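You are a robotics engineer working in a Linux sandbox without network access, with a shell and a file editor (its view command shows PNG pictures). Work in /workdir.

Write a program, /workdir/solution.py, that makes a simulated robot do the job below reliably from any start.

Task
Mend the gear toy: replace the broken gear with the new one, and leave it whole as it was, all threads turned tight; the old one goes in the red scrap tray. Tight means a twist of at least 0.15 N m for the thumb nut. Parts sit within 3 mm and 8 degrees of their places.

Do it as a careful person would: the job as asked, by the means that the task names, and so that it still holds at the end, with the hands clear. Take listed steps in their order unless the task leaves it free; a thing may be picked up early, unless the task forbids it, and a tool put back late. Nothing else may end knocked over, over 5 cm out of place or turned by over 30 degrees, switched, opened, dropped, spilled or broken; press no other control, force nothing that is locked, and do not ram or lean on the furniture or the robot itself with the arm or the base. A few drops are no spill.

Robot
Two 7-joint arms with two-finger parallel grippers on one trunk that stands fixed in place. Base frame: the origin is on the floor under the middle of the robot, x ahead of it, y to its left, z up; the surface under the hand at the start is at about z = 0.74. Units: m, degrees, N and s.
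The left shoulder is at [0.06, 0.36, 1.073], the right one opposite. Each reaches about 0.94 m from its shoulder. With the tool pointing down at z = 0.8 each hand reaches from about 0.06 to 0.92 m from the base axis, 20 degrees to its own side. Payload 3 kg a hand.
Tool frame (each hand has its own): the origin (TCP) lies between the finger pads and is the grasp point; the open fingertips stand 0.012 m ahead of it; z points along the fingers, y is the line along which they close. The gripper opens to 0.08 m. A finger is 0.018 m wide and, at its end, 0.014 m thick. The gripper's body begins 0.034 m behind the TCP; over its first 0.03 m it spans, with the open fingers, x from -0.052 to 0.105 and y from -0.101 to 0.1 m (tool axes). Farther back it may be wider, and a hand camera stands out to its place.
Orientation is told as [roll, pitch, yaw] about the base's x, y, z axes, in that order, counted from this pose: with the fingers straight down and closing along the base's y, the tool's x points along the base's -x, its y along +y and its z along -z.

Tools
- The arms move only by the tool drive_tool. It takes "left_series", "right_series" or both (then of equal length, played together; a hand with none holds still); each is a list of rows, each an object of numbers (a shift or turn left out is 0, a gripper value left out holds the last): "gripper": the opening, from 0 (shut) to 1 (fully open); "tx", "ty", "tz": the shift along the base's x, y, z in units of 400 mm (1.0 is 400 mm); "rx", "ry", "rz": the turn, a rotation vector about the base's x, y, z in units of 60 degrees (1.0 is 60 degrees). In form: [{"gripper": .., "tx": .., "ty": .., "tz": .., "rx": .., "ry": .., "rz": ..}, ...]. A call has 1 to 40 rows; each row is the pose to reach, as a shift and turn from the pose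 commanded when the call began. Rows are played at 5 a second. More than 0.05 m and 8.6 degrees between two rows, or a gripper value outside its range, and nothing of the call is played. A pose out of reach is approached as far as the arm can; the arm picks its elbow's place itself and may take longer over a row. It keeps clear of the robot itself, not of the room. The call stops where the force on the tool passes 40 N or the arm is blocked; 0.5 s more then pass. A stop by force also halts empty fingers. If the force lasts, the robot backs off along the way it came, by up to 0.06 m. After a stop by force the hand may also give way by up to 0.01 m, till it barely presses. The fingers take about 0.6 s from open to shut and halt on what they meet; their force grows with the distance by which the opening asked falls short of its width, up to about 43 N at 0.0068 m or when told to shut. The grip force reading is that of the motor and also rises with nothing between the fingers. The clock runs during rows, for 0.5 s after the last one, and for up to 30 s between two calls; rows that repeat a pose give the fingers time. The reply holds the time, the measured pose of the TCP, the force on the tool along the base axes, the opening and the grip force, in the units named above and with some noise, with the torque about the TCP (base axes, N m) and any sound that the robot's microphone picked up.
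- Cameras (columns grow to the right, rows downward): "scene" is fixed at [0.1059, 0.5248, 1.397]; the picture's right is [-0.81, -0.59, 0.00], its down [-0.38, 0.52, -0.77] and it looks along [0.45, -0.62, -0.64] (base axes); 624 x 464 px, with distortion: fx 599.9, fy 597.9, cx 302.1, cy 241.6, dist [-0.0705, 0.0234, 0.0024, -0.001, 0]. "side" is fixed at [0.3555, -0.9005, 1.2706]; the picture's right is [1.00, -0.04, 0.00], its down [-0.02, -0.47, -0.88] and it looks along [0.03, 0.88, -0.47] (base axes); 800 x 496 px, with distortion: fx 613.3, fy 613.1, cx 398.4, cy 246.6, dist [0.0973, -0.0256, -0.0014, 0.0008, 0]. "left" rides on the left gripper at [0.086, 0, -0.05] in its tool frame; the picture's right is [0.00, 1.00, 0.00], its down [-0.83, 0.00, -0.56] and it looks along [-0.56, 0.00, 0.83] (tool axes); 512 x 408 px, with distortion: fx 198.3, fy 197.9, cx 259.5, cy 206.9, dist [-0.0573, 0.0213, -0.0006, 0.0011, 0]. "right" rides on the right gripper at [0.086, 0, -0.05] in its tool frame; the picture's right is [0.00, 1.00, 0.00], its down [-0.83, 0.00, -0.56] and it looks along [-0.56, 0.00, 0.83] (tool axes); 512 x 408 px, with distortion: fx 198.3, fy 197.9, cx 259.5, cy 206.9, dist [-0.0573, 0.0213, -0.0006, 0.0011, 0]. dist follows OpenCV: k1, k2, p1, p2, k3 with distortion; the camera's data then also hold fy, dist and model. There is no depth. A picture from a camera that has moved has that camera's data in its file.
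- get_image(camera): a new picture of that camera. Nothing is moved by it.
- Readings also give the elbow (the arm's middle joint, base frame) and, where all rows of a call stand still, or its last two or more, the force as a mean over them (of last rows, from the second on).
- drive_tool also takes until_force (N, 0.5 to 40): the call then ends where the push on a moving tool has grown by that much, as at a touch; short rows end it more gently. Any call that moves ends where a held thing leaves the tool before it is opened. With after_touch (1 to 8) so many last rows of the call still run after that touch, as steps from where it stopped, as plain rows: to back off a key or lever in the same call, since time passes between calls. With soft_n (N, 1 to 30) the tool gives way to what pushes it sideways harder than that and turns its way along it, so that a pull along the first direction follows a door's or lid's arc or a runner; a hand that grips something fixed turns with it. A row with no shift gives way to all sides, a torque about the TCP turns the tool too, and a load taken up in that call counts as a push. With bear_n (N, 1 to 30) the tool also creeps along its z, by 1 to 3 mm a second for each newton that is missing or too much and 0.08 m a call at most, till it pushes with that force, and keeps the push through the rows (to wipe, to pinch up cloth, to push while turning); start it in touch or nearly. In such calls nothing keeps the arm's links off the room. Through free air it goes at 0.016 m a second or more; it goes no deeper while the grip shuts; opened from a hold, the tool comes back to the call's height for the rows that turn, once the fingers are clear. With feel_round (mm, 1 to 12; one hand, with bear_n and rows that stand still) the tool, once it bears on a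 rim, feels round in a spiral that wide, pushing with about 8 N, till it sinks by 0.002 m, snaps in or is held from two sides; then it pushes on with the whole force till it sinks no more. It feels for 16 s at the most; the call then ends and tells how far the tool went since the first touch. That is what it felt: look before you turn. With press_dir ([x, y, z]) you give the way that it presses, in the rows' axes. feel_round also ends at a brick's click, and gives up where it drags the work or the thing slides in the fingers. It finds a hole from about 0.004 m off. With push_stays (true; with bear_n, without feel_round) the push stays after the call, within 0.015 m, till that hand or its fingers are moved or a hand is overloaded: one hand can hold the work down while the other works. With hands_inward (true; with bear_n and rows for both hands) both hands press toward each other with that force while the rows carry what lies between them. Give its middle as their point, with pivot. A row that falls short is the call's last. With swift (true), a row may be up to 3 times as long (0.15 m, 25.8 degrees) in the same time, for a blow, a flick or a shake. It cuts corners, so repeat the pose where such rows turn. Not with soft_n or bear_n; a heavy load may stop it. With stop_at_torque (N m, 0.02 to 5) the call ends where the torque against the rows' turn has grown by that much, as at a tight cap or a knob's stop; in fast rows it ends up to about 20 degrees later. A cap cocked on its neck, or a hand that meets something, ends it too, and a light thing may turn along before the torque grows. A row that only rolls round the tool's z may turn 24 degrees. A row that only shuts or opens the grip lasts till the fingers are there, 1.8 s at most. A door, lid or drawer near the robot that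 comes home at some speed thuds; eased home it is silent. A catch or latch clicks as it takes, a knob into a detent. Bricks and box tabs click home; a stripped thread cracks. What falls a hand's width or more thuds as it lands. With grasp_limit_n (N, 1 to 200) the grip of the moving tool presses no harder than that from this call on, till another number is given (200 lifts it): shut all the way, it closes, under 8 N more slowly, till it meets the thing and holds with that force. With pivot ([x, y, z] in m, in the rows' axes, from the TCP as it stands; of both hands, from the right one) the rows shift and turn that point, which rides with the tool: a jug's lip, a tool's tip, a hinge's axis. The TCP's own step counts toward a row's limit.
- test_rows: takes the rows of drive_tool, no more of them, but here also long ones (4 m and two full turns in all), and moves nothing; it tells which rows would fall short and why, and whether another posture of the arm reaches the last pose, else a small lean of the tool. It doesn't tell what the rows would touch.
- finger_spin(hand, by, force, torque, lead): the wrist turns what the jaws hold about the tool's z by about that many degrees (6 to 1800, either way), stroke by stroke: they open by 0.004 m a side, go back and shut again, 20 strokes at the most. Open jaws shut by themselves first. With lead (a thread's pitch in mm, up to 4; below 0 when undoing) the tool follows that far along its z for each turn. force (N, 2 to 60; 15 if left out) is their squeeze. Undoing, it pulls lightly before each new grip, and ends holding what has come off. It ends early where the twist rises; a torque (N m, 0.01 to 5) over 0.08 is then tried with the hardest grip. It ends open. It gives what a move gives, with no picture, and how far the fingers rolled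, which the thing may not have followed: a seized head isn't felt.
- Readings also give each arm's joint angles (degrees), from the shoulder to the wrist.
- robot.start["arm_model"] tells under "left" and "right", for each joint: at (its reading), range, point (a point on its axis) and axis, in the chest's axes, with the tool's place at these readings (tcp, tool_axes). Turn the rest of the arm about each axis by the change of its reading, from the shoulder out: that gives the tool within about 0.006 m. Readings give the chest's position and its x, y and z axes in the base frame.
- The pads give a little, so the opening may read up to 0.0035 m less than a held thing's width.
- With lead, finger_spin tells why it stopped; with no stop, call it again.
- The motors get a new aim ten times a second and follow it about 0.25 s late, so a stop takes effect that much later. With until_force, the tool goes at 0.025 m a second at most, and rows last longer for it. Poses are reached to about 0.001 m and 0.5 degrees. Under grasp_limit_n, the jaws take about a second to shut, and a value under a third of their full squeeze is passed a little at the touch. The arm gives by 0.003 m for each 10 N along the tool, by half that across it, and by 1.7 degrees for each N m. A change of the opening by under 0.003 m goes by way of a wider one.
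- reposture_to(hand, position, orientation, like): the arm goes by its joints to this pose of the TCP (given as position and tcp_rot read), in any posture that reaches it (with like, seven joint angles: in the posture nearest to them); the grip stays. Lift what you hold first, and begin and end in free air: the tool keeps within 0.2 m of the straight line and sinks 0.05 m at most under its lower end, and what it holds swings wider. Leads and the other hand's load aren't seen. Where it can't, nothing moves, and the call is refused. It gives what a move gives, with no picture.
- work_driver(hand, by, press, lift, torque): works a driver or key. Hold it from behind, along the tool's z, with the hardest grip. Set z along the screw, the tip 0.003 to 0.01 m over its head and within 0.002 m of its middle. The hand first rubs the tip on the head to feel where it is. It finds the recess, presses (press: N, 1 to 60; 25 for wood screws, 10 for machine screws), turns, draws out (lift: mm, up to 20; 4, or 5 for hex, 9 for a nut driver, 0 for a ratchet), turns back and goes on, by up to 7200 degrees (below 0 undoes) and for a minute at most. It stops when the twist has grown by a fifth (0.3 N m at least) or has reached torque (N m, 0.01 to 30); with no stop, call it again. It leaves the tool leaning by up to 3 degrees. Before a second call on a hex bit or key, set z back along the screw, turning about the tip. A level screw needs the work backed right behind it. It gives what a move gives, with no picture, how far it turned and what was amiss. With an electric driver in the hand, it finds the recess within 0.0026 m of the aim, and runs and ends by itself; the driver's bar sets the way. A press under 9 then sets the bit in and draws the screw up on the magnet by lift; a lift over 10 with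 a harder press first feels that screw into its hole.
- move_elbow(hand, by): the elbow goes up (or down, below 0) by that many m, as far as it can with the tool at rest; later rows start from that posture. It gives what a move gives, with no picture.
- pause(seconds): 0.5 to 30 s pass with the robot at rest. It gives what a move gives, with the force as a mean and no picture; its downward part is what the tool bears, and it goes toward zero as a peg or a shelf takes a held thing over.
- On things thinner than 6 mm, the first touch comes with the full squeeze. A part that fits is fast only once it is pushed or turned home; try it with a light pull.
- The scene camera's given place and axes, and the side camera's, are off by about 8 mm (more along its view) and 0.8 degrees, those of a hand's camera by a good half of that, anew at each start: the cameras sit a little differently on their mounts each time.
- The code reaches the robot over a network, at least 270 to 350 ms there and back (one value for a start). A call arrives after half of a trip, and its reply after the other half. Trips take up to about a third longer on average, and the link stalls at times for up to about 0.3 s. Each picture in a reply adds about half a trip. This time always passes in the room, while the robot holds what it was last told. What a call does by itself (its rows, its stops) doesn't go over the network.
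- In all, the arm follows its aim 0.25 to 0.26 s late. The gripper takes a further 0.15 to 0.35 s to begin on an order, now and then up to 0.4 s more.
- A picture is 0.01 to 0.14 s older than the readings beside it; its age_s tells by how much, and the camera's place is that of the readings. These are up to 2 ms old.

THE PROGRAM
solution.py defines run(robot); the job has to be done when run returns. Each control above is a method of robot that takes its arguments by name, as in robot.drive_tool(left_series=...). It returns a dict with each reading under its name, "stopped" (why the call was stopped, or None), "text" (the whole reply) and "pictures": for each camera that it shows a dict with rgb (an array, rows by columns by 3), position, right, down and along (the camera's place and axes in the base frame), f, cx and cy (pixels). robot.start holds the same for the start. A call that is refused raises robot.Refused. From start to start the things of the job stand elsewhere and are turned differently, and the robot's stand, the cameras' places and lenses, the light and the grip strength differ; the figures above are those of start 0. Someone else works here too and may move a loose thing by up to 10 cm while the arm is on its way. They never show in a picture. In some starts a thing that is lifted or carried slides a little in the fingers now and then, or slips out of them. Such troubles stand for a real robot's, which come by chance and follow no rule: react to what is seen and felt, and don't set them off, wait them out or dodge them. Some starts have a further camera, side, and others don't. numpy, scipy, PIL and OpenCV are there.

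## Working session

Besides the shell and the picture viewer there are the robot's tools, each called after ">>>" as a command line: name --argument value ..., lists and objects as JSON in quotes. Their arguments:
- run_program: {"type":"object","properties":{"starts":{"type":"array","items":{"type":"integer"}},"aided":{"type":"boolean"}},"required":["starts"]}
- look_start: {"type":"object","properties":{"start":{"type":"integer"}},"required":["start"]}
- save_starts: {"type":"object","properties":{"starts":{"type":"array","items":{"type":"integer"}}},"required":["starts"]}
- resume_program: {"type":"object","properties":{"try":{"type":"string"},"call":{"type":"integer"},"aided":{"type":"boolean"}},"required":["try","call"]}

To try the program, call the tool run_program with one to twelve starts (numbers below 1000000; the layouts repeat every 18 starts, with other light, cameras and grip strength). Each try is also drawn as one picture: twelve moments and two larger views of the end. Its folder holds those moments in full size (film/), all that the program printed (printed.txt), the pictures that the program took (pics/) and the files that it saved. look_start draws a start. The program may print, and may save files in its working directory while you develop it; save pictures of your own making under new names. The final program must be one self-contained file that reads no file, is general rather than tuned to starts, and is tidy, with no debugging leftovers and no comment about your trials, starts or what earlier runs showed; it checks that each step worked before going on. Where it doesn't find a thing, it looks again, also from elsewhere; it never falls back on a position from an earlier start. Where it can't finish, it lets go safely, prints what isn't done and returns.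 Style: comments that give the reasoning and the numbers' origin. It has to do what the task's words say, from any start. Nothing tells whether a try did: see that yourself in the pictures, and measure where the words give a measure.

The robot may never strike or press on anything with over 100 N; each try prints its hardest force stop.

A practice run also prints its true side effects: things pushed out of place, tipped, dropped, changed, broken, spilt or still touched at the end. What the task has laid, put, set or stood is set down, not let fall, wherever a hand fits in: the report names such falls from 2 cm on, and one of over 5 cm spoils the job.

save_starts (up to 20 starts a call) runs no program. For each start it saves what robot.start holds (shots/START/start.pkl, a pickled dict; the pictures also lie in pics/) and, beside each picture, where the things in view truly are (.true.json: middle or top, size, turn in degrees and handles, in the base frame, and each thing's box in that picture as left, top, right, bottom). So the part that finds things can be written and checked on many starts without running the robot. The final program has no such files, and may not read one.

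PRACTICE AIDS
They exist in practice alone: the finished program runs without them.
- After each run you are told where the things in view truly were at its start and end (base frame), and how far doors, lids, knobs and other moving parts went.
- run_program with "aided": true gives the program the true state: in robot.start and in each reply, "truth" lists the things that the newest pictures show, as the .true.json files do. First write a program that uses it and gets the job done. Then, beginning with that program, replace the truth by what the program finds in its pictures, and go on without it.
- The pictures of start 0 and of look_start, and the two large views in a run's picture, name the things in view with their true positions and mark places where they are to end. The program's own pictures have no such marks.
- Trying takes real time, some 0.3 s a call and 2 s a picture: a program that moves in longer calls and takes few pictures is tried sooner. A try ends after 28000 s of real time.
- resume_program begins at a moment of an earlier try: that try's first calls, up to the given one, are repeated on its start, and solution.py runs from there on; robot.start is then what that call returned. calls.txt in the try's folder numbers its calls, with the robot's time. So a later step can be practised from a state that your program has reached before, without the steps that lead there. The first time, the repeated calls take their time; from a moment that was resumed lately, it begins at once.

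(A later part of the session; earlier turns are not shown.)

```bash
cd /workdir; cat dev/src/p2_shapes.py dev/src/p3_vision.py; cat dev/vt.py
```

```text
# ---------------------------------------------------------------------------
# The things, as unions of convex solids. Sizes are in mm, measured in pictures
# and between the fingers. Each thing's origin is the middle of its underside.
# The toy's x runs from the crank's end to the flower's end.
# ---------------------------------------------------------------------------

def ring(radius, z, x=0.0, y=0.0, corners=24):
    angle = np.arange(corners) * 2 * np.pi / corners
    return np.c_[x + radius * np.cos(angle), y + radius * np.sin(angle), np.full(corners, z)]


def lathe(profile, x=0.0, y=0.0):
    """A round solid from pairs of radius and height."""
    return np.vstack([ring(radius, z, x, y) for radius, z in profile]) * MM


def rod(radius, bottom, top, x=0.0, y=0.0):
    return lathe([(radius, bottom), (radius, top)], x, y)


def block(xs, ys, zs):
    return np.array(list(itertools.product(xs, ys, zs))) * MM


def slab(length, width, corner, profile):
    """A plate with round corners; the profile gives pairs of inset and height."""
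    return np.vstack([lathe([(corner - inset, z) for inset, z in profile],
                            i * (length / 2 - corner), j * (width / 2 - corner))
                      for i in (-1, 1) for j in (-1, 1)])


def ellipsoid(radii, centre):
    steps = np.radians(np.arange(-90, 91, 22.5))
    ball = np.vstack([ring(np.cos(a), np.sin(a), corners=16) for a in steps])
    return (ball * radii + centre) * MM


def around(solid, count):
    return [carried(turn(z=360 * k / count), solid) for k in range(count)]


def toothed(count, root, tip, top):
    """A gear's disc with one tooth along x; the teeth taper from 5 mm to 2 mm."""
    tooth = np.vstack([block([r], [-half, half], [0, top])
                       for r, half in ((root - 1, 2.5), ((root + tip) / 2, 2.1), (tip, 0.9))])
    return [rod(root, 0, top)] + around(tooth, count)


def moved(shape, pose, colour=True):
    """The shape at another pose; without colour it only hides what is behind it."""
    return [(name if colour else None, [carried(pose, solid) for solid in solids])
            for name, solids in shape]


# A shape lists (colour, solids) from the bottom up, so that later ones hide earlier ones.
BASE = [("green", [slab(210, 100, 5, [(0, 0), (0, 16), (0.6, 17.4), (2, 18)])])]
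POSTS = [(None, [rod(10, 18, 57, x) for x in (-84, 84)])]
COVER = [("clear", [block([-100, 100], [-27, 27], [0, 4])]
          + [block([-55, 55], [side * 24, side * 27], [0, 11]) for side in (-1, 1)])]
NUT = [("black", [rod(12.6, 0, 14)])]
BIG_GEAR = toothed(16, 20.3, 26.5, 7) + [rod(8.5, 0, 20)]
SMALL_GEAR = toothed(12, 14.3, 20.5, 7) + [rod(6, 0, 21), rod(4, 0, 29), rod(3.2, 0, 40)]
CRANK = [("red", [rod(11, 0, 26), block([0, 28], [-6, 6], [20, 26])]),
         ("yellow", [rod(6, 26, 44, 26)])]
FLOWER = [("pink", [rod(8, 0, 22)] + around(ellipsoid([15, 11, 4], [20, 0, 22]), 5)),
          ("yellow", [rod(10, 22, 38)])]
TRAY = [("red", [slab(120, 100, 8, [(0, 0), (0, 24)])])]


# ---------------------------------------------------------------------------
# Seeing: a thing is found by its colour, and its outline is then fitted to
# the edges in the picture.
# ---------------------------------------------------------------------------

# The hand camera in the tool frame, as the task gives it; its columns are right, down, along.
NOMINAL_MOUNT = shift(0.086, 0, -0.05) @ np.array(
    [[0, -0.8268, -0.5625, 0], [1, 0, 0, 0], [0, -0.5625, 0.8268, 0], [0, 0, 0, 1]])

# Hues as (log red/green, log blue/green), which shadows hardly change, and their spread.
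HUES = {"green": (-0.70, -0.55, 0.28), "red": (1.05, -0.05, 0.40), "orange": (0.65, -1.15, 0.36),
        "pink": (0.45, 0.27, 0.24), "yellow": (0.25, -1.25, 0.30), "blue": (-0.70, 0.80, 0.45),
        "cream": (0.0, -0.13, 0.12), "mat": (-0.19, 0.01, 0.13), "clear": (-0.17, 0.20, 0.10)}


def finger_solids(opening):
    """Pads and links in the tool frame, a little larger than they are."""
    half = opening / MM / 2
    solids = []
    for side in (-1, 1):
        pad = block([-10, 10], [side * (half - 0.5), side * (half + 16)], [-12, 13.5])
        link = np.vstack([block([-11, 11], [side * (half + 4), side * (half + 17)], [-4]),
                          block([-20, 20], [side * (half + 10), side * (half + 50)], [-34])])
        solids += [pad, link]
    return solids


class View:
    """One picture of a hand camera, with the tool's pose when it was taken."""

    HAND_ROW = 352  # the gripper's body fills the rows from here on

    def __init__(self, picture, offset, mount, opening):
        camera = np.eye(4)
        camera[:3, :3] = np.transpose([picture["right"], picture["down"], picture["along"]])
        camera[:3, :3] = Rotation.from_matrix(camera[:3, :3]).as_matrix()
        camera[:3, 3] = np.asarray(picture["position"]) - offset
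        self.tool = camera @ inverse(NOMINAL_MOUNT)
        self.mount = mount
        self.opening = opening
        self.focal = np.array([picture["f"], picture.get("fy", picture["f"])])
        self.centre = np.array([picture["cx"], picture["cy"]])
        self.dist = np.array(picture.get("dist", np.zeros(5)), float)
        self.rgb = np.asarray(picture["rgb"], np.float32)
        self.logs = np.log(cv2.GaussianBlur(self.rgb, (0, 0), 0.6) + 4)
        self.maps = {}

    @property
    def camera(self):
        return self.tool @ self.mount

    def pixels(self, points):
        """Where points that are given in the camera's frame show."""
        x, y = (points[:, :2] / np.maximum(points[:, 2:], 0.005)).T
        k1, k2, p1, p2, k3 = self.dist
        r2 = np.minimum(x * x + y * y, 4)  # the lens formula only holds within the picture
        radial = 1 + r2 * (k1 + r2 * (k2 + r2 * k3))
        bent = np.c_[x * radial + 2 * p1 * x * y + p2 * (r2 + 2 * x * x),
                     y * radial + 2 * p2 * x * y + p1 * (r2 + 2 * y * y)]
        return bent * self.focal + self.centre

    def project(self, points):
        return self.pixels(carried(inverse(self.camera), np.atleast_2d(points)))

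    def ground(self, pixels, height):
        """The points at this height that show at these pixels."""
        matrix = np.array([[self.focal[0], 0, self.centre[0]],
                           [0, self.focal[1], self.centre[1]], [0, 0, 1]])
        flat = cv2.undistortPoints(np.reshape(pixels, (-1, 1, 2)).astype(float), matrix, self.dist)
        rays = np.c_[flat[:, 0], np.ones(len(flat))] @ self.camera[:3, :3].T
        eye = place(self.camera)
        return eye + rays * ((height - eye[2]) / np.minimum(rays[:, 2:], -0.01))

    def inside(self, pixels, margin=4):
        return ((pixels >= margin).all(1) & (pixels[:, 0] < self.rgb.shape[1] - margin)
                & (pixels[:, 1] < self.HAND_ROW - margin))

    def likeness(self, colour):
        """For each pixel, from 0 to 1, how much it looks like this colour."""
        if colour not in self.maps:
            if colour == "black":
                # Black has no hue; a step from 1 to 0 stands for a doubling of the brightness.
                self.maps[colour] = -self.logs.mean(2) / np.log(2)
            else:
                red, blue, spread = HUES[colour]
                away = ((self.logs[..., 0] - self.logs[..., 1] - red) ** 2
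                        + (self.logs[..., 2] - self.logs[..., 1] - blue) ** 2)
                self.maps[colour] = 1 / (1 + (away / spread ** 2) ** 2)
        return self.maps[colour]

    def rim(self, points, spacing):
        """Points along the outline of one convex solid; all in the camera's frame."""
        if points[:, 2].min() < 0.005:
            points = np.c_[points[:, :2], np.maximum(points[:, 2], 0.005)]
        flat = (points[:, :2] / points[:, 2:] * self.focal).astype(np.float32)
        order = cv2.convexHull(flat, returnPoints=False)[:, 0]
        order = np.append(order, order[0])
        way = np.r_[0, np.cumsum(np.linalg.norm(np.diff(flat[order], axis=0), axis=1))]
        at = np.linspace(0, way[-1], int(np.clip(way[-1] / spacing, 8, 1500)), endpoint=False)
        # Equal steps in the picture are equal steps of point / depth and of 1 / depth.
        ends = np.c_[points[order, :2], np.ones(len(order))] / points[order, 2:]
        steps = np.transpose([np.interp(at, way, column) for column in ends.T])
        return np.c_[steps[:, :2], np.ones(len(at))] / steps[:, 2:]

    def outline(self, shape, pose, spacing=2.0):
        """Per colour, the shape's visible edge: points in its frame, pixels, outward normals."""
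        to_camera = inverse(self.camera) @ pose
        layers = [(colour, [carried(to_camera, solid) for solid in solids])
                  for colour, solids in shape]
        layers.append((None, [carried(inverse(self.mount), solid)
                              for solid in finger_solids(self.opening)]))
        height, width = self.rgb.shape[:2]
        ranks = np.zeros((2 * height, 2 * width), np.uint8)
        rims = []
        for rank, (colour, solids) in enumerate(layers, 1):
            for solid in solids:
                if solid[:, 2].max() < 0.02:
                    continue
                points = self.rim(solid, spacing)
                pixels = self.pixels(points)
                corners = np.round(np.clip(pixels, -2000, 2000) * 32).astype(np.int32)
                cv2.fillPoly(ranks, [corners], rank, shift=4)
                if colour:
                    along = np.roll(pixels, -1, 0) - np.roll(pixels, 1, 0)
                    normals = along[:, ::-1] * [1, -1]
                    normals /= np.linalg.norm(normals, axis=1, keepdims=True) + 1e-9
                    rims.append((rank, np.c_[points, pixels, normals][self.inside(pixels)]))
        edges = []
        for rank, (colour, _) in enumerate(layers, 1):
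            rows = [part for owner, part in rims if owner == rank and len(part)]
            if not rows:
                continue
            rows = np.vstack(rows)
            at = [ranks[tuple(np.round(2 * (rows[:, 3:5] + step * rows[:, 5:])).astype(int).T[::-1])]
                  for step in (-1.0, 1.0, 2.5)]
            rows = rows[(at[0] == rank) & (at[1] < rank) & (at[2] < rank)]
            if len(rows):
                edges.append((colour, carried(inverse(to_camera), rows[:, :3]),
                              rows[:, 3:5], rows[:, 5:]))
        return edges

    def edge_offsets(self, colour, pixels, normals, reach):
        """How far along each normal the colour really ends, and how clearly (0 to 1)."""
        steps = np.arange(-reach - 4, reach + 4.1, 0.5)
        grid = (pixels[:, None] + steps[:, None] * normals[:, None]).astype(np.float32)
        like, rgb = (cv2.remap(image, grid[..., 0], grid[..., 1], cv2.INTER_LINEAR,
                               borderMode=cv2.BORDER_REPLICATE)
                     for image in (self.likeness(colour), self.rgb))
        middle = np.arange(8, len(steps) - 8)
        drop = sum(like[:, middle - k] - like[:, middle + k] for k in (2, 3, 4)) / 3
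        best = np.argmax(drop * (1 - 0.3 * (steps[middle] / reach) ** 2), axis=1)
        each = np.arange(len(pixels))
        near = rgb[each[:, None], middle[best][:, None] + np.arange(-8, 9)]
        if colour == "black":
            amount = -near.sum(2)
        else:
            # Blur mixes colours linearly. The part of the inner colour that the outer one
            # lacks therefore falls fastest at the true edge, whatever the shadows there.
            inner, outer = near[:, 3:6].mean(1), near[:, 12:15].mean(1) + 1
            outer /= np.linalg.norm(outer, axis=1, keepdims=True)
            own = inner - outer * (inner * outer).sum(1, keepdims=True)
            amount = np.einsum("ijk,ik->ij", near, own)
        slope = amount[:, :-2] - amount[:, 2:]
        slope = slope[:, :-2] + 2 * slope[:, 1:-1] + slope[:, 2:]
        peak = 3 + np.argmax(slope[:, 3:10], axis=1)
        before, top, after = (slope[each, peak + k] for k in (-1, 0, 1))
        fine = np.clip((after - before) / np.maximum(4 * top - 2 * before - 2 * after, 1e-6), -1, 1)
        return steps[middle[best]] + 0.5 * (peak - 6 + fine), np.clip(drop[each, best], 0, 1)


def nudged(pose, change):
    """The pose moved in its own frame by a shift in mm and a turn in degrees."""
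    return pose @ shift(*change[:3] * MM) @ turn(*change[3:6])


ON_SURFACE = (30, 30, 0, 0, 0, 30)  # spread in mm and degrees of a thing that can only slide
MOUNT_SPREAD = (4, 4, 4, 0.5, 0.5, 0.5)  # the task's figures for a hand camera


def fit(views, shape, pose, spread=ON_SURFACE, reaches=(8, 5, 3, 2), calibrate=False):
    """Fit a shape's pose to the edges in the views; with calibrate, the camera's mount too.

    Gives the pose and the share of the outline that lies on a clear edge.
    """
    spread = np.array(tuple(spread) + (MOUNT_SPREAD if calibrate else (0,) * 6), float)
    free = np.flatnonzero(spread)
    first_mount = NOMINAL_MOUNT if calibrate else views[0].mount
    change = np.zeros(12)
    if calibrate:
        known = inverse(NOMINAL_MOUNT) @ views[0].mount
        change[6:] = np.r_[place(known) / MM, turn_between(np.eye(4), known)]
    share = 0.0
    for reach in reaches:
        found = []
        for view in views:
            for colour, points, pixels, normals in view.outline(shape, nudged(pose, change)):
                offsets, clearness = view.edge_offsets(colour, pixels, normals, reach)
                found.append((view, points, pixels + offsets[:, None] * normals, normals, clearness))
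        if sum(len(edge[1]) for edge in found) < 12:
            return pose, 0.0
        clear = np.clip((np.concatenate([edge[4] for edge in found]) - 0.1) / 0.25, 0, 1)

        def misses(trial):
            thing, mount = nudged(pose, trial), nudged(first_mount, trial[6:])
            return np.concatenate([
                ((view.pixels(carried(inverse(view.tool @ mount) @ thing, points)) - seen)
                 * normals).sum(1) for view, points, seen, normals, _ in found])

        miss = misses(change)
        slopes = np.transpose([(misses(change + 0.01 * np.eye(12)[k]) - miss) / 0.01 for k in free])
        step = np.zeros(len(free))
        for width in (0.6, 0.4, 0.3, 0.25, 0.25):
            left = miss + slopes @ step
            weights = clear / (1 + (left / (width * reach)) ** 2) ** 2
            weighted = slopes.T * weights
            step = -np.linalg.solve(weighted @ slopes + np.diag(spread[free] ** -2.0),
                                    weighted @ miss + change[free] / spread[free] ** 2)
        change[free] += step
        share = float(np.mean(clear * (np.abs(miss + slopes @ step) < 1.0)))
        if calibrate:
            for view in views:
                view.mount = nudged(first_mount, change[6:])
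    return nudged(pose, change), share


# development helpers: load the sources, saved pictures, overlays
import glob,pickle,json,os,time
for _f in sorted(glob.glob('/workdir/dev/src/p[123]*.py')): exec(open(_f).read())
def offset_of(st,n):
    R=np.eye(4); R[:3,:3]=Rotation.from_euler('xyz',st[n+'_tcp_rot'],degrees=True).as_matrix()
    T=shift(*st[n+'_position'])@R@FINGERS_DOWN
    return np.array(st['pictures'][n]['position'])-place(T@NOMINAL_MOUNT)
ST15=pickle.load(open('/workdir/shots/15/start.pkl','rb'))
MOUNT={'left':NOMINAL_MOUNT,'right':NOMINAL_MOUNT}
if os.path.exists('/workdir/dev/mount15.pkl'): MOUNT=pickle.load(open('/workdir/dev/mount15.pkl','rb'))
_L={}
def lv(run,i,opening=0.04):
    if run not in _L: _L[run]=pickle.load(open(f'/workdir/runs/{run:03d}_start15/log.pkl','rb'))
    q=_L[run][i][1]; n=list(q['pictures'])[0]
    v=View(q['pictures'][n],offset_of(ST15,n),MOUNT[n],opening); v.truth=q.get('truth'); v.name=f'{run}/{i}{n[0]}'; return v
def overlay(v,items,box=None,k=4,gain=1.0,pad=14):
    E=[e for sh,T in items for e in v.outline(sh,T)]
    if box is None:
        P=np.vstack([e[2] for e in E]); box=np.r_[np.maximum(P.min(0)-pad,0),P.max(0)+pad].astype(int)
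    im=np.clip(v.rgb[box[1]:box[3],box[0]:box[2],::-1]*gain,0,255).astype(np.uint8)
    if k>50: k=k/max(im.shape[:2])
    im=cv2.resize(im,None,fx=k,fy=k,interpolation=cv2.INTER_CUBIC)
    for c,_,px,n in E:
        for p in (px-box[:2]+0.5)*k-0.5: cv2.circle(im,tuple(np.round(p*8).astype(int)),7,(255,255,0),-1,cv2.LINE_AA,3)
    cv2.putText(im,getattr(v,'name',''),(4,14),0,0.5,(0,255,255),1)
    return im
def montage(ims,cols,out='/workdir/dev/a.png'):
    h=max(i.shape[0] for i in ims); w=max(i.shape[1] for i in ims)
    ims=[np.pad(i,((0,h-i.shape[0]),(0,w-i.shape[1]),(0,0))) for i in ims]
    while len(ims)%cols: ims.append(np.zeros_like(ims[0]))
    cv2.imwrite(out,np.vstack([np.hstack(ims[i:i+cols]) for i in range(0,len(ims),cols)]))
def pp(T): return '%s yaw %.2f tilt %.1f'%(np.round(place(T)*1000,2),heading(T),tilt(T))
def pm(M):
    k=inverse(NOMINAL_MOUNT)@M; return np.round(np.r_[place(k)/MM,turn_between(np.eye(4),k)],2)
from scipy.spatial import cKDTree
def shapefit(build,th,items,mounts=(),iters=(4,3,2,2),verbose=True):
    """th: dict name->(value,sigma). items: [ [views,pose,spread,extra(th)->shape or None] ]; mounts: list of lists of views sharing a free mount"""
    names=list(th); x0=[th[n][0] for n in names]; sg=[th[n][1] for n in names]
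    for it in items: x0+=[0]*6; sg+=list(it[2])
    for m in mounts: x0+=list(pm(m[0].mount)); sg+=[10,10,10,2,2,2]
    x0=np.array(x0,float); sg=np.array(sg,float); x=x0.copy(); free=np.flatnonzero(sg); n=len(names); nm=n+6*len(items)
    def setup(x):
        for k,m in enumerate(mounts):
            for v in m: v.mount=nudged(NOMINAL_MOUNT,x[nm+6*k:nm+6*k+6])
        P=dict(zip(names,x)); return [((it[3] if len(it)>3 else build)(P),nudged(it[1],x[n+6*k:n+6*k+6])) for k,it in enumerate(items)]
    for reach in iters:
        S=setup(x); M=[]
        for k,(it,(sh,T)) in enumerate(zip(items,S)):
            for v in it[0]:
                for c,_,px,nn in v.outline(sh,T):
                    o,cl=v.edge_offsets(c,px,nn,reach); M.append((k,v,c,px+o[:,None]*nn,np.clip((cl-.1)/.25,0,1),px))
        def res(x,only=None):
            S=setup(x); out=[]; cache={}
            for j,(k,v,c,seen,cl,px) in enumerate(M):
                if only is not None and not only(k,v): out.append(base[j]); continue
                if (k,id(v)) not in cache: cache[k,id(v)]=v.outline(*S[k],spacing=0.5)
                E=[e for e in cache[k,id(v)] if e[0]==c]; P=np.vstack([e[2] for e in E]); N=np.vstack([e[3] for e in E])
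                i=cKDTree(P).query(px)[1]; out.append(((P[i]-seen)*N[i]).sum(1))
            return out
        base=res(x); r=np.concatenate(base); w0=np.concatenate([m[4] for m in M]); Jm=[]
        for i in free:
            d=np.zeros(len(x)); h=min(0.2,sg[i]/5); d[i]=h
            only=None if i<n else (lambda k,v:k==(i-n)//6) if i<nm else (lambda k,v:v in mounts[(i-nm)//6])
            Jm.append(np.clip((np.concatenate(res(x+d,only))-r)/h,-6,6))
        Jm=np.array(Jm).T; s=np.zeros(len(free))
        for wd in(.6,.4,.3,.25,.25):
            w=w0/(1+((r+Jm@s)/(wd*reach))**2)**2; A=(Jm.T*w)@Jm+np.diag(sg[free]**-2.); s=-np.linalg.solve(A,(Jm.T*w)@r+(x-x0)[free]/sg[free]**2)
        x[free]+=s
    e=r+Jm@s; sd=np.zeros(len(x)); sd[free]=np.sqrt(np.diag(np.linalg.inv(A))); S=setup(x)
    if verbose:
        print('rms %.3f inl %.2f'%(np.sqrt((w*e*e).sum()/w.sum()),np.mean(w0*(abs(e)<1))),' '.join('%s=%.2f(%.2f)'%(k,x[i],sd[i]) for i,k in enumerate(names)))
        for sh,T in S: print('  ',pp(T))
        for m in mounts: print('  mount',pm(m[0].mount))
    return S
```

```bash
cd /workdir; cat dev/lib0.py; cat dev/t4.py; ls runs shots shots/15 shots/15/pics; python3 -c "
import pickle
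L=pickle.load(open('dev/layouts.pkl','rb'))
print(type(L)); 
for t in (L[15]): print(t)
"
```

```text
import numpy as np, cv2, pickle, time
from scipy.spatial.transform import Rotation as Rot
R0=np.diag([-1.,1,-1])
def rpy(r,p,y): return Rot.from_euler('xyz',[r,p,y],degrees=True).as_matrix()@R0
class Arm:
    def __init__(s,robot,name):
        s.r=robot; s.n=name; s.last=robot.start
    @property
    def p(s): return np.array(s.last[s.n+'_position'],float)
    @property
    def R(s): return rpy(*s.last[s.n+'_tcp_rot'])
    def rows(s,p,R,step=0.04,astep=8,grip=None,hold=0):
        d=np.array(p)-s.p; w=Rot.from_matrix(R@s.R.T).as_rotvec(degrees=True)
        n=max(1,int(np.ceil(max(np.linalg.norm(d)/step,np.linalg.norm(w)/astep))))
        out=[]
        for i in list(range(1,n+1))+[n]*hold:
            a=d*i/n/0.4; b=w*i/n/60
            row=dict(tx=a[0],ty=a[1],tz=a[2],rx=b[0],ry=b[1],rz=b[2])
            row={k:float(v) for k,v in row.items()}
            if grip is not None: row['gripper']=grip/0.08
            out.append(row)
        return out
    def go(s,p,R=None,step=0.04,grip=None,hold=0,astep=8,**kw):
        R=s.R if R is None else R
        rows=s.rows(p,R,step,astep,grip=grip,hold=hold)
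        s.last=s.r.drive_tool(**{s.n+'_series':rows},**kw)
        if np.linalg.norm(s.p-p)>0.008: print('SHORT',np.round(s.p-p,3),s.last[s.n+'_joint angles']); short(s.last); raise SystemExit
        return s.last
    def show(s,tag=''):
        l=s.last;n=s.n
        print(tag,'t',l['clock'],'p',l[n+'_position'],'r',l[n+'_tcp_rot'],'F',l[n+'_force'],'T',l[n+'_ft_torque'],'w',l[n+'_grip_width'],'gf',l[n+'_grip_force'],'stop',l['stopped'])
def truth(rep,name):
    return [t for t in rep['truth'] if t['name']==name]
def fine(a,p,R,n=4,tol=0.0002,quiet=True):
    for i in range(n):
        e=np.linalg.norm(np.array(p)-a.p); w=np.linalg.norm(Rot.from_matrix(R@a.R.T).as_rotvec(degrees=True))
        if not quiet: print('  fine',i,np.round((a.p-p)*1000,1),round(w,2))
        if e<tol and w<0.2: break
        a.go(p,R,hold=1)
def grip(a,w,**kw):
    a.last=a.r.drive_tool(**{a.n+'_series':[{'gripper':w/0.08}]},**kw); return a.last
def rel(a,d,step=0.04,**kw):
    n=max(1,int(np.ceil(np.linalg.norm(d)/step-1e-6)))
    rows=[dict(tx=d[0]*i/n/.4,ty=d[1]*i/n/.4,tz=d[2]*i/n/.4) for i in range(1,n+1)]
    rows+= [rows[-1]]*kw.pop('hold',0)
    a.last=a.r.drive_tool(**{a.n+'_series':rows},**kw); return a.last
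def tr(rep,names=None):
    for t in rep['truth']:
        if t['name'] in ('gear toy leaflet','scrap','tennis ball','white odds dish','sample pot plant','repair board'): continue
        if names and t['name'] not in names: continue
        print('     ',t['name'],t['centre'],t['yaw'],t['tilt'],t['foot_top_z'])
def Rz(a): return Rot.from_euler('z',a,degrees=True).as_matrix()
def tool(yaw,lean=0):
    # lean>0: the hand's back leans to the camera's side
    return Rz(yaw)@rpy(0,-lean,0)
def short(rep):
    print('\n'.join(l for l in rep['text'].split('\n') if not l.startswith(('left_','right_','chest','clock'))))
class X:
    def __init__(s,robot,c,yaw):
        s.robot=robot; s.a=Arm(robot,'right'); s.b=Arm(robot,'left'); s.c=np.array([c[0],c[1],0]); s.yaw=yaw
        s.u=np.array([np.cos(np.radians(yaw)),np.sin(np.radians(yaw)),0]); s.v=np.array([-s.u[1],s.u[0],0]); s.log=[]
    def P(s,x,y,z): return s.c+s.u*x+s.v*y+np.array([0,0,z])
    def snap(s,tag,cam='right'):
        r=s.robot.get_image(camera=cam); s.log.append((tag,r)); pickle.dump(s.log,open('log.pkl','wb')); return r
    def hold(s,h,p,R,w,N=20):
        h.go(p+[0,0,0.06],R,grip=w); fine(h,p+[0,0,0.006],R,n=2)
        rel(h,[0,0,-0.016],step=0.002,until_force=3); h.show('touch')
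        h.last=s.robot.drive_tool(**{h.n+'_series':[{}]*5},bear_n=N,press_dir=[0,0,-1],push_stays=True); h.show('bear')
    def park(s,h,p,w):
        h.go([p[0],p[1],h.p[2]]); h.go(p+[0,0,0.008]); 
        rel(h,[0,0,-0.02],step=0.002,until_force=2); h.show('down')
        grip(h,w); rel(h,[0,0,0.04]); s.snap('parked',h.n);  rel(h,[0,0,0.08])
def _show(s,tag=''):
    l=s.last;n=s.n
    print(tag,n[0],l['clock'],l[n+'_position'],l[n+'_tcp_rot'],'F',l.get(n+'_mean force',l[n+'_force']),'T',l[n+'_ft_torque'],'w',l[n+'_grip_width'],(l['stopped'] or '')[:60])
Arm.show=_show
class Kin:
    def __init__(s,start,n):
        m=start['arm_model'][n]; s.at=np.array(m['at']); s.rng=np.array(m['range']); s.pt=np.array(m['point']); s.ax=np.array(m['axis'])
        s.ax/=np.linalg.norm(s.ax,axis=1)[:,None]
        s.tcp=np.array(m['tcp']); s.T=np.array(m['tool_axes']).T; s.o=np.array(start['chest position'])
    def fk(s,q):
        R=np.eye(3);t=np.zeros(3);pts=[];axs=[]
        for i in range(7):
            pts.append(R@s.pt[i]+t+s.o);axs.append(R@s.ax[i])
            Q=Rot.from_rotvec(s.ax[i]*np.radians(q[i]-s.at[i])).as_matrix()
            t=R@(s.pt[i]-Q@s.pt[i])+t;R=R@Q
        return R@s.tcp+t+s.o,R@s.T,np.array(pts),np.array(axs)
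    def ik(s,p,R,q3=0):
        best=None
        for q7 in (-150,-45,60):
            q=s.at.copy();q[2]=q3;q[6]=q7
            for it in range(40):
                P,Q,pts,axs=s.fk(q)
                e=np.r_[p-P,0.2*Rot.from_matrix(R@Q.T).as_rotvec()]
                if np.linalg.norm(e)<1e-4:break
                J=np.vstack([np.cross(axs,P-pts).T,0.2*axs.T]);J[:,2]=0
                d=J.T@np.linalg.solve(J@J.T+1e-5*np.eye(6),e)
                q+=np.degrees(d*min(1,0.4/np.abs(d).max()))
            m=np.min(np.minimum(q-s.rng[:,0],s.rng[:,1]-q))
            if np.linalg.norm(e)<1e-3 and (best is None or m>best[0]): best=(m,q)
        return best
def eul(R): return [float(v) for v in Rot.from_matrix(R@R0.T).as_euler('xyz',degrees=True)]
def rep(h,p,R,start):
    q=Kin(start,h.n).ik(np.array(p),R)
    h.last=h.r.reposture_to(hand=h.n,position=[float(v) for v in p],orientation=eul(R),like=[float(v) for v in q[1]])
ST=None
def model(robot):
    if 'arm_model' in robot.start: return robot.start
    return pickle.load(open('/workdir/shots/15/start.pkl','rb'))
def turn(h,deg,dz=0,**kw):
    n=int(np.ceil(abs(deg)/22))
    h.last=h.r.drive_tool(**{h.n+'_series':[dict(rz=deg*i/n/60,tz=dz*i/n/.4) for i in range(1,n+1)]},**kw)
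def J(h): return h.last[h.n+'_joint angles']
def drive(h,rows,**kw):
    h.last=h.r.drive_tool(**{h.n+'_series':rows},**kw); return h.last
def nutpos(x,h,which):
    r=x.snap('n',h.n); t=truth(r,'thumb nut'); b=truth(r,'gear toy base')
    return [(q['centre'],q['yaw'],q['tilt']) for q in t],[(q['centre'],q['yaw']) for q in b]
def stroke(h,deg,pitch=0.001,n=12,op=0.033,N=12,back=True):
    dz=pitch*deg/360
    rows=[dict(gripper=0)]+[dict(rz=deg*i/n/60,tz=dz*i/n/.4) for i in range(1,n+1)]
    if back:
        rows+=[dict(rows[-1]),dict(rows[-1],gripper=op/0.08)]+[dict(rz=deg*(n-i)/n/60,tz=dz/.4) for i in range(1,n+1)]
    return drive(h,rows,grasp_limit_n=N)
exec(open('/workdir/dev/vt.py').read())
L=[lv(30,2),lv(30,3),lv(30,4),lv(30,5),lv(30,1,0.068),lv(30,6),lv(30,0,.068)]; L2=[lv(31,0),lv(31,1)]
Rr=[lv(31,2),lv(31,5,.017),lv(31,6,.017)]
GE=moved([(None,SMALL_GEAR)],shift(-.042,0,.019))+moved([(None,SMALL_GEAR)],shift(.042,0,.019))
T=level([.3817,-.0891,.749],-89.72)
def base(P):
    a=np.radians([0,22.5,45,67.5,90]); f=g=P['r']
    prof=[(f*(1-np.cos(q)),P['top']-f+f*np.sin(q)) for q in a]+[(g*(1-np.cos(q)),P['bot']+g-g*np.sin(q)) for q in a]
    return [("green",[slab(P['l'],P['w'],P['r']+.01,prof)])]+POSTS+GE
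def gear(n,P,k):
    root,tip,top=P[k+'root'],P[k+'tip'],P['th']
    tooth=np.vstack([block([r],[-h,h],[0,top]) for r,h in ((root-1,P[k+'h0']),((root+tip)/2,P[k+'h1']),(tip,P[k+'h2']))])
    return [rod(root,0,top)]+around(tooth,n)
def small(c,occ):
    def f(P): return [(c,gear(12,P,'s')+[rod(6.3,0,21),rod(P['r2'],0,29),lathe([(P['r3'],0),(P['r3'],P['z3']-1),(P['r3']-1,P['z3'])])])]+occ
    return f
big=lambda P:[('orange',gear(16,P,'b')+[rod(P['hub'],0,P['hz'])])]
th=dict(l=(210,.3),w=(100,.3),r=(4,2),top=(18,1),bot=(0,1),th=(7,2),sroot=(14.3,1),stip=(20.5,1),sh0=(2.5,1),sh1=(2.1,1),sh2=(.9,1),broot=(20.3,1),btip=(26.5,1),bh0=(2.5,1),bh1=(2.1,1),bh2=(.9,1),r2=(4,1),r3=(3.2,1),z3=(40,.5),hub=(8.7,1),hz=(20,.5))
red=T@shift(-.042,0,.019)@turn(z=17.5); blue=T@shift(.042,0,.019)@turn(z=15); N=[lv(31,2),lv(31,3),lv(31,4)]
held=[lv(31,5,.017),lv(31,6,.017)]
items=[[L+L2+Rr,T,(3,3,0,0,0,1)],[L2+[L[0],L[2],Rr[0]],red,(1,1,.05,0,0,5),small('red',[])],[L2+[L[0],L[2]]+Rr,blue,(1,1,.05,0,0,5),small('blue',[])],[[Rr[0]]+N[1:],level([.494,-.236,.749],116),(3,3,.05,0,0,5),big]]
S=shapefit(base,th,items,[L+L2,Rr+N[1:]],iters=(4,3,2,2))
for sh,U in S[1:3]: print(pp(inverse(S[0][1])@U))
pickle.dump({'left':L[0].mount,'right':Rr[0].mount},open('/workdir/dev/mount15.pkl','wb'))
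montage([overlay(L2[1],S[1:3],k=800),overlay(L2[0],S[1:3],k=500),overlay(N[1],S[3:],k=500),overlay(N[2],S[3:],k=500)],2)
runs:
002_start15
003_start15
004_start15
005_start15
006_start15
007_start15
008_start15
009_start15
010_start10
010_start11
010_start15
010_start17
011_start15
012_start15
013_start15
014_start15
015_start15
016_start15
017_start15
018_start15
019_start15
020_start15
021_start15
022_start15
023_start15
024_start15
025_start15
026_start15
027_start15
028_start15
029_start15
030_start15
031_start15
032_start15
033_start15

shots:
0
1
10
11
12
13
14
15
16
17
2
3
4
5
6
7
8
9

shots/15:
pics
start.pkl

shots/15/pics:
000_left.json
000_left.png
000_left.true.json
000_right.json
000_right.png
000_right.true.json
000_scene.json
000_scene.png
000_scene.true.json
000_side.json
000_side.png
000_side.true.json
<class 'dict'>
{'name': 'gear toy base', 'centre': [0.38, -0.089, 0.777], 'size': [0.21, 0.1, 0.056], 'yaw': -90.0, 'tilt': 0, 'foot_top_z': [0.749, 0.805], 'box': [17, -8, 192, 73]}
{'name': 'crank gear', 'centre': [0.38, -0.047, 0.788], 'size': [0.041, 0.041, 0.04], 'yaw': -75.0, 'tilt': 0, 'foot_top_z': [0.768, 0.808], 'box': [112, -1, 146, 46]}
{'name': 'flower gear', 'centre': [0.381, -0.131, 0.788], 'size': [0.041, 0.041, 0.04], 'yaw': -75.0, 'tilt': 0, 'foot_top_z': [0.768, 0.808], 'box': [35, -6, 79, 46]}
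{'name': 'new gear', 'centre': [0.494, -0.236, 0.759], 'size': [0.053, 0.053, 0.02], 'yaw': 116.0, 'tilt': 0, 'foot_top_z': [0.749, 0.769], 'box': [22, 102, 65, 138]}
{'name': 'gear cover', 'centre': [0.38, -0.089, 0.795], 'size': [0.2, 0.054, 0.011], 'yaw': -90.0, 'tilt': 0, 'foot_top_z': [0.79, 0.801], 'box': [-15, -13, 175, 50]}
{'name': 'thumb nut', 'centre': [0.38, -0.005, 0.801], 'size': [0.026, 0.026, 0.014], 'yaw': -90.0, 'tilt': 0, 'foot_top_z': [0.794, 0.808], 'box': [134, 0, 164, 34]}
{'name': 'thumb nut', 'centre': [0.381, -0.173, 0.801], 'size': [0.026, 0.026, 0.014], 'yaw': -90.0, 'tilt': 0, 'foot_top_z': [0.794, 0.808]}
{'name': 'crank', 'centre': [0.383, -0.058, 0.819], 'size': [0.044, 0.022, 0.044], 'yaw': -75.0, 'tilt': 0, 'foot_top_z': [0.797, 0.841], 'box': [49, -5, 125, 31]}
{'name': 'flower wheel', 'centre': [0.381, -0.133, 0.816], 'size': [0.065, 0.067, 0.038], 'yaw': -75.0, 'tilt': 0, 'foot_top_z': [0.797, 0.835], 'box': [-15, -13, 57, 55]}
{'name': 'broken gear', 'centre': [0.383, -0.089, 0.778], 'size': [0.053, 0.047, 0.02], 'yaw': -90.0, 'tilt': 0, 'foot_top_z': [0.768, 0.788], 'box': [64, -3, 118, 52]}
{'name': 'red scrap tray', 'centre': [0.474, 0.161, 0.761], 'size': [0.12, 0.1, 0.024], 'yaw': -90.0, 'tilt': 0, 'foot_top_z': [0.749, 0.773], 'box': [250, 68, 341, 145]}
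{'name': 'gear toy leaflet', 'centre': [0.743, 0.01, 0.873], 'size': [0.42, 0.193, 0.265], 'yaw': -87.0, 'tilt': 0, 'foot_top_z': [0.74, 1.005], 'box': [49, 196, 341, 392]}
{'name': 'repair board', 'centre': [0.396, -0.11, 0.744], 'size': [0.84, 0.32, 0.009], 'yaw': -90.0, 'tilt': 0, 'foot_top_z': [0.74, 0.749], 'box': [-15, -13, 422, 159]}
{'name': 'sample pot plant', 'centre': [0.874, -0.44, 0.851], 'size': [0.101, 0.101, 0.221], 'yaw': -90.0, 'tilt': 0, 'foot_top_z': [0.74, 0.961], 'box': [-3, 258, 76, 329]}
{'name': 'tennis ball', 'centre': [0.634, 0.42, 0.777], 'size': [0.066, 0.066, 0.066], 'yaw': 101.0, 'tilt': 0, 'foot_top_z': [0.744, 0.81], 'box': [399, 188, 443, 222]}
```

View /workdir/start0/pics/000_scene.png

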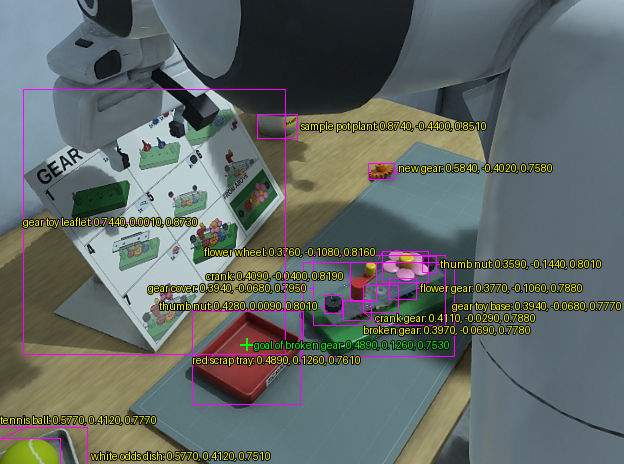

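```bash
cd /workdir; cat dev/lay.py; python3 - <<'E'
import pickle,numpy as np
L=pickle.load(open('dev/layouts.pkl','rb'))
for s in sorted(L):
    d={t['name']:t for t in L[s]}
    f=lambda n:('%s %s t%s'%(d[n]['centre'][:2],d[n]['yaw'],d[n]['tilt']) if n in d else '-')
    st=pickle.load(open(f'shots/{s}/start.pkl','rb'))
    print(s,'toy',f('gear toy base'),'| gear',f('new gear'),'| tray',f('red scrap tray'),'| mat',f('repair board'),'| leaf',f('gear toy leaflet'), list(st['pictures']), st['left_position'], st['right_position'])
print({t['name'] for s in L for t in L[s]})
E
```

```text
import json,glob,pickle,cv2,numpy as np
ims=[];L={}
for s in range(18):
    th={}
    for f in glob.glob(f'shots/{s}/pics/*.true.json'):
        for t in json.load(open(f))['things']:
            if 'centre' in t: th[(t['name'],tuple(t['centre']))]=t
    L[s]=list(th.values())
    im=np.full((300,400,3),255,np.uint8); K=300
    def px(p): return (int(200-(p[1]+0.05)*K),int(300-p[0]*K))
    col={'repair board':(150,150,150),'gear toy base':(0,160,0),'new gear':(0,128,255),'red scrap tray':(0,0,220),'gear toy leaflet':(200,0,0),'flower wheel':(200,100,255)}
    for t in th.values():
        if t['name'] in('thumb nut','crank gear','flower gear','broken gear','gear cover','crank'): continue
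        a=np.radians(t['yaw']);u=np.array([np.cos(a),np.sin(a)]);v=np.array([-u[1],u[0]]);c=np.array(t['centre'][:2]);w,h=t['size'][:2]
        cv2.polylines(im,[np.array([px(c+u*i*w/2+v*j*h/2) for i,j in((1,1),(1,-1),(-1,-1),(-1,1))])],True,col.get(t['name'],(0,0,0)),1,cv2.LINE_AA)
    for y in(.36,-.36):
        cv2.circle(im,px((.06,y)),int(.32*K),(200,200,0),1);cv2.circle(im,px((.06,y)),int(.78*K),(200,230,200),1)
    cv2.putText(im,str(s),(3,15),0,.5,(0,0,0)); cv2.rectangle(im,(0,0),(399,299),(0,0,0)); ims.append(im)
pickle.dump(L,open('dev/layouts.pkl','wb'))
ims+= [ims[0]*0]*2
cv2.imwrite('dev/b.png',np.vstack([np.hstack(ims[i:i+4]) for i in range(0,20,4)]))
0 toy [0.394, -0.068] -114.0 t0 | gear [0.584, -0.402] -8.0 t20 | tray [0.489, 0.126] -89.0 t0 | mat - | leaf [0.744, 0.001] -79.0 t0 ['scene', 'right', 'left', 'side'] [0.6229, 0.1203, 1.0494] [0.5611, -0.3665, 1.0992]
1 toy [0.578, -0.124] -123.0 t0 | gear [0.673, -0.373] -139.0 t0 | tray [0.695, 0.162] -89.0 t0 | mat [0.618, -0.109] -89.0 t0 | leaf - ['scene', 'right', 'left', 'side'] [0.505, 0.0992, 1.0776] [0.4579, -0.3678, 1.0196]
2 toy [0.404, -0.146] -88.0 t0 | gear [0.522, -0.392] -175.0 t0 | tray [0.489, 0.107] -90.0 t0 | mat [0.408, -0.162] -90.0 t0 | leaf [0.735, -0.187] -101.0 t0 ['scene', 'right', 'left', 'side'] [0.634, 0.0355, 1.0444] [0.437, -0.3268, 1.0561]
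3 toy [0.437, -0.175] -100.0 t0 | gear [0.468, -0.34] 55.0 t0 | tray [0.531, 0.035] 87.0 t0 | mat [0.469, -0.129] -89.0 t0 | leaf [0.835, -0.005] -79.0 t0 ['scene', 'right', 'left', 'side'] [0.6376, 0.0338, 1.0677] [0.4106, -0.4506, 1.0848]
4 toy [0.454, -0.054] -65.0 t0 | gear [0.397, -0.242] 35.0 t0 | tray [0.49, 0.168] -90.0 t0 | mat [0.412, -0.102] -90.0 t0 | leaf [0.785, 0.014] -83.0 t0 ['scene', 'right', 'left', 'side'] [0.5755, 0.1472, 1.0138] [0.4556, -0.2838, 1.0953]
5 toy [0.467, -0.05] -99.0 t0 | gear [0.561, -0.237] -10.0 t0 | tray [0.394, 0.148] -34.0 t0 | mat [0.417, -0.016] -89.0 t0 | leaf [0.778, 0.086] -100.0 t0 ['scene', 'right', 'left', 'side'] [0.584, 0.1414, 1.0153] [0.5433, -0.3561, 0.9977]
6 toy [0.38, -0.002] -85.0 t0 | gear [0.417, -0.183] 124.0 t0 | tray [0.533, 0.125] 90.0 t0 | mat [0.41, 0.003] -90.0 t0 | leaf [0.747, 0.068] -89.0 t0 ['scene', 'right', 'left', 'side'] [0.5392, 0.1894, 1.0183] [0.5483, -0.2687, 1.0411]
7 toy [0.394, -0.071] -74.0 t0 | gear [0.543, -0.175] -69.0 t0 | tray [0.478, 0.192] -89.0 t0 | mat [0.404, -0.08] -89.0 t0 | leaf [0.746, 0.038] -105.0 t0 ['scene', 'right', 'left', 'side'] [0.522, 0.098, 1.0575] [0.4444, -0.2814, 1.0358]
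8 toy [0.439, -0.078] -93.0 t0 | gear [0.551, -0.048] 29.0 t0 | tray [0.456, 0.138] -46.0 t0 | mat [0.459, 0.053] -90.0 t0 | leaf [0.828, 0.161] -96.0 t0 ['scene', 'right', 'left', 'side'] [0.5284, 0.1838, 1.0653] [0.4307, -0.306, 1.0279]
9 toy [0.475, -0.226] -71.0 t0 | gear [0.615, -0.181] 60.0 t0 | tray [0.581, 0.022] -88.0 t0 | mat [0.508, -0.25] -88.0 t0 | leaf [0.854, -0.104] -74.0 t0 ['scene', 'right', 'left', 'side'] [0.5974, -0.0306, 1.0412] [0.4472, -0.4713, 1.0896]
10 toy [0.428, -0.065] -142.0 t0 | gear [0.496, -0.321] -10.0 t0 | tray [0.539, 0.229] -90.0 t0 | mat [0.457, -0.04] -90.0 t0 | leaf [0.735, 0.039] -91.0 t0 ['scene', 'right', 'left', 'side'] [0.6194, 0.1887, 1.0053] [0.5691, -0.2776, 0.9985]
11 toy [0.369, -0.26] -83.0 t0 | gear [0.409, -0.061] 70.0 t0 | tray [0.523, -0.075] -113.0 t0 | mat [0.415, -0.135] -92.0 t0 | leaf [0.749, -0.126] -90.0 t0 ['scene', 'right', 'left', 'side'] [0.6259, -0.0213, 1.0102] [0.3933, -0.5443, 1.0637]
12 toy [0.496, -0.085] -102.0 t0 | gear [0.468, -0.313] -169.0 t0 | tray [0.47, 0.127] 178.0 t0 | mat [0.459, -0.047] -90.0 t0 | leaf [0.808, 0.048] -85.0 t0 ['scene', 'right', 'left', 'side'] [0.5415, 0.1354, 1.0028] [0.4783, -0.2684, 1.0745]
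13 toy [0.436, -0.205] -81.0 t0 | gear [0.594, -0.359] 2.0 t0 | tray [0.476, 0.023] 94.0 t0 | mat [0.465, -0.138] -90.0 t0 | leaf [0.816, -0.05] -100.0 t0 ['scene', 'right', 'left', 'side'] [0.5455, 0.0283, 1.064] [0.3891, -0.4233, 1.0222]
14 toy [0.387, -0.182] -81.0 t0 | gear [0.558, -0.459] 11.0 t0 | tray [0.507, 0.068] -92.0 t0 | mat [0.419, -0.2] -92.0 t0 | leaf [0.778, -0.13] -100.0 t0 ['scene', 'right', 'left', 'side'] [0.629, -0.0383, 1.0786] [0.4273, -0.3915, 1.0789]
15 toy [0.38, -0.089] -90.0 t0 | gear [0.494, -0.236] 116.0 t0 | tray [0.474, 0.161] -90.0 t0 | mat [0.396, -0.11] -90.0 t0 | leaf [0.743, 0.01] -87.0 t0 ['scene', 'right', 'left', 'side'] [0.5206, 0.1141, 1.0369] [0.5463, -0.3964, 1.0507]
16 toy [0.478, 0.022] -77.0 t0 | gear [0.488, -0.191] 45.0 t0 | tray [0.503, 0.238] -90.0 t0 | mat [0.422, -0.031] -90.0 t0 | leaf [0.72, 0.002] -90.0 t0 ['scene', 'right', 'left', 'side'] [0.4871, 0.2203, 1.0173] [0.538, -0.1604, 1.0052]
17 toy [0.434, -0.109] -47.0 t0 | gear [0.479, -0.273] 138.0 t0 | tray [0.544, 0.205] -89.0 t0 | mat [0.467, -0.066] -89.0 t0 | leaf [0.782, 0.046] -92.0 t0 ['scene', 'right', 'left', 'side'] [0.4071, 0.0519, 1.0722] [0.47, -0.3404, 1.0749]
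{'crank gear', 'white odds dish', 'tennis ball', 'gear toy base', 'flower gear', 'repair board', 'broken gear', 'red scrap tray', 'new gear', 'crank', 'gear toy leaflet', 'gear cover', 'thumb nut', 'sample pot plant', 'flower wheel'}
```

```bash
cd /workdir; python3 dev/lay.py; python3 - <<'E'
import pickle,numpy as np
st=pickle.load(open('shots/15/start.pkl','rb'))
print(st.keys()); print(st['arm_model']); print(st['text']); print({k:v for k,v in st['pictures']['left'].items() if k!='rgb'})
E
```

```text
dict_keys(['stopped', 'text', 'clock', 'left_position', 'left_tcp_rot', 'left_force', 'left_ft_torque', 'left_grip_width', 'left_grip_force', 'left_joint angles', 'left_elbow', 'right_position', 'right_tcp_rot', 'right_force', 'right_ft_torque', 'right_grip_width', 'right_grip_force', 'right_joint angles', 'right_elbow', 'chest position', 'chest axes', 'pictures', 'arm_model'])
{'left': {'at': [21.12, -2.19, 6.94, 126.42, 0.32, 55.74, 27.9], 'range': [[-164.0, 164.0], [-99.0, 99.0], [-164.0, 164.0], [6.0, 174.0], [-164.0, 164.0], [-33.0, 179.0], [-209.0, 119.0]], 'point': [[0.06, 0.36, 0.0], [0.06, 0.36, 0.0], [0.0487, 0.3644, 0.3158], [0.1215, 0.3256, 0.3189], [0.4429, 0.155, 0.171], [0.4429, 0.155, 0.171], [0.5207, 0.1139, 0.064]], 'axis': [[0.0, 0.0, -1.0], [0.3604, 0.9328, 0.0], [0.0356, -0.0138, -0.9993], [0.4703, 0.8825, 0.0046], [-0.7307, 0.3865, 0.5628], [0.4676, 0.884, 0.0], [-0.0001, 0.0, 1.0]], 'slides': [False, False, False, False, False, False, False], 'tcp': [0.5207, 0.1139, -0.036], 'tool_axes': [[-1.0, -0.0004, -0.0001], [-0.0004, 1.0, 0.0], [0.0001, 0.0, -1.0]]}, 'right': {'at': [-4.8, -8.86, 0.48, 131.9, 0.09, 56.96, -4.39], 'range': [[-164.0, 164.0], [-99.0, 99.0], [-164.0, 164.0], [6.0, 174.0], [-164.0, 164.0], [-33.0, 179.0], [-209.0, 119.0]], 'point':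 [[0.06, -0.36, 0.0], [0.06, -0.36, 0.0], [0.0115, -0.3559, 0.3122], [0.0928, -0.3621, 0.3249], [0.4586, -0.3899, 0.1847], [0.4586, -0.3899, 0.1847], [0.5464, -0.3966, 0.0777]], 'axis': [[0.0, 0.0, 1.0], [0.0837, 0.9965, 0.0], [-0.1535, 0.0129, 0.9881], [0.0754, 0.9972, -0.0013], [0.8358, -0.0639, -0.5453], [0.0762, 0.9971, 0.0], [0.0, 0.0, -1.0]], 'slides': [False, False, False, False, False, False, False], 'tcp': [0.5463, -0.3966, -0.0223], 'tool_axes': [[-1.0, -0.0004, 0.0], [-0.0004, 1.0, 0.0], [0.0, 0.0, -1.0]]}}
clock: 0.0
left_position: [0.5206, 0.1141, 1.0369]
left_tcp_rot: [0.0, 0.0, 0.0]
left_force: [-0.8, -0.6, 0.9]
left_ft_torque: [0.02, 0.05, -0.02]
left_grip_width: 0.0801
left_grip_force: 0.1
left_joint angles: [21.1, -2.2, 6.9, 126.4, 0.3, 55.7, 27.9]
left_elbow: [0.1229, 0.328, 1.3927]
right_position: [0.5463, -0.3964, 1.0507]
right_tcp_rot: [0.0, 0.0, 0.0]
right_force: [0.7, -0.1, 0.1]
right_ft_torque: [-0.02, 0.0, 0.03]
right_grip_width: 0.0799
right_grip_force: 0.1
right_joint angles: [-4.8, -8.9, 0.5, 131.9, 0.1, 57.0, -4.4]
right_elbow: [0.0956, -0.3624, 1.396]
chest position: [-0.0002, -0.0001, 1.0729]
chest axes: [[1.0, 0.0004, 0.0], [-0.0004, 1.0, 0.0], [0.0, 0.0, 1.0]]
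{'position': array([0.4338, 0.1133, 1.0875]), 'right': array([-2.4e-03,  1.0e+00,  4.0e-04]), 'down': array([0.8265, 0.0018, 0.563 ]), 'along': array([ 0.563 ,  0.0016, -0.8265]), 'f': 198.3, 'cx': 259.5, 'cy': 206.9, 'fy': 197.9, 'dist': array([-0.0573,  0.0213, -0.0006,  0.0011,  0.    ]), 'model': 'radial', 'age_s': 0.049}
```

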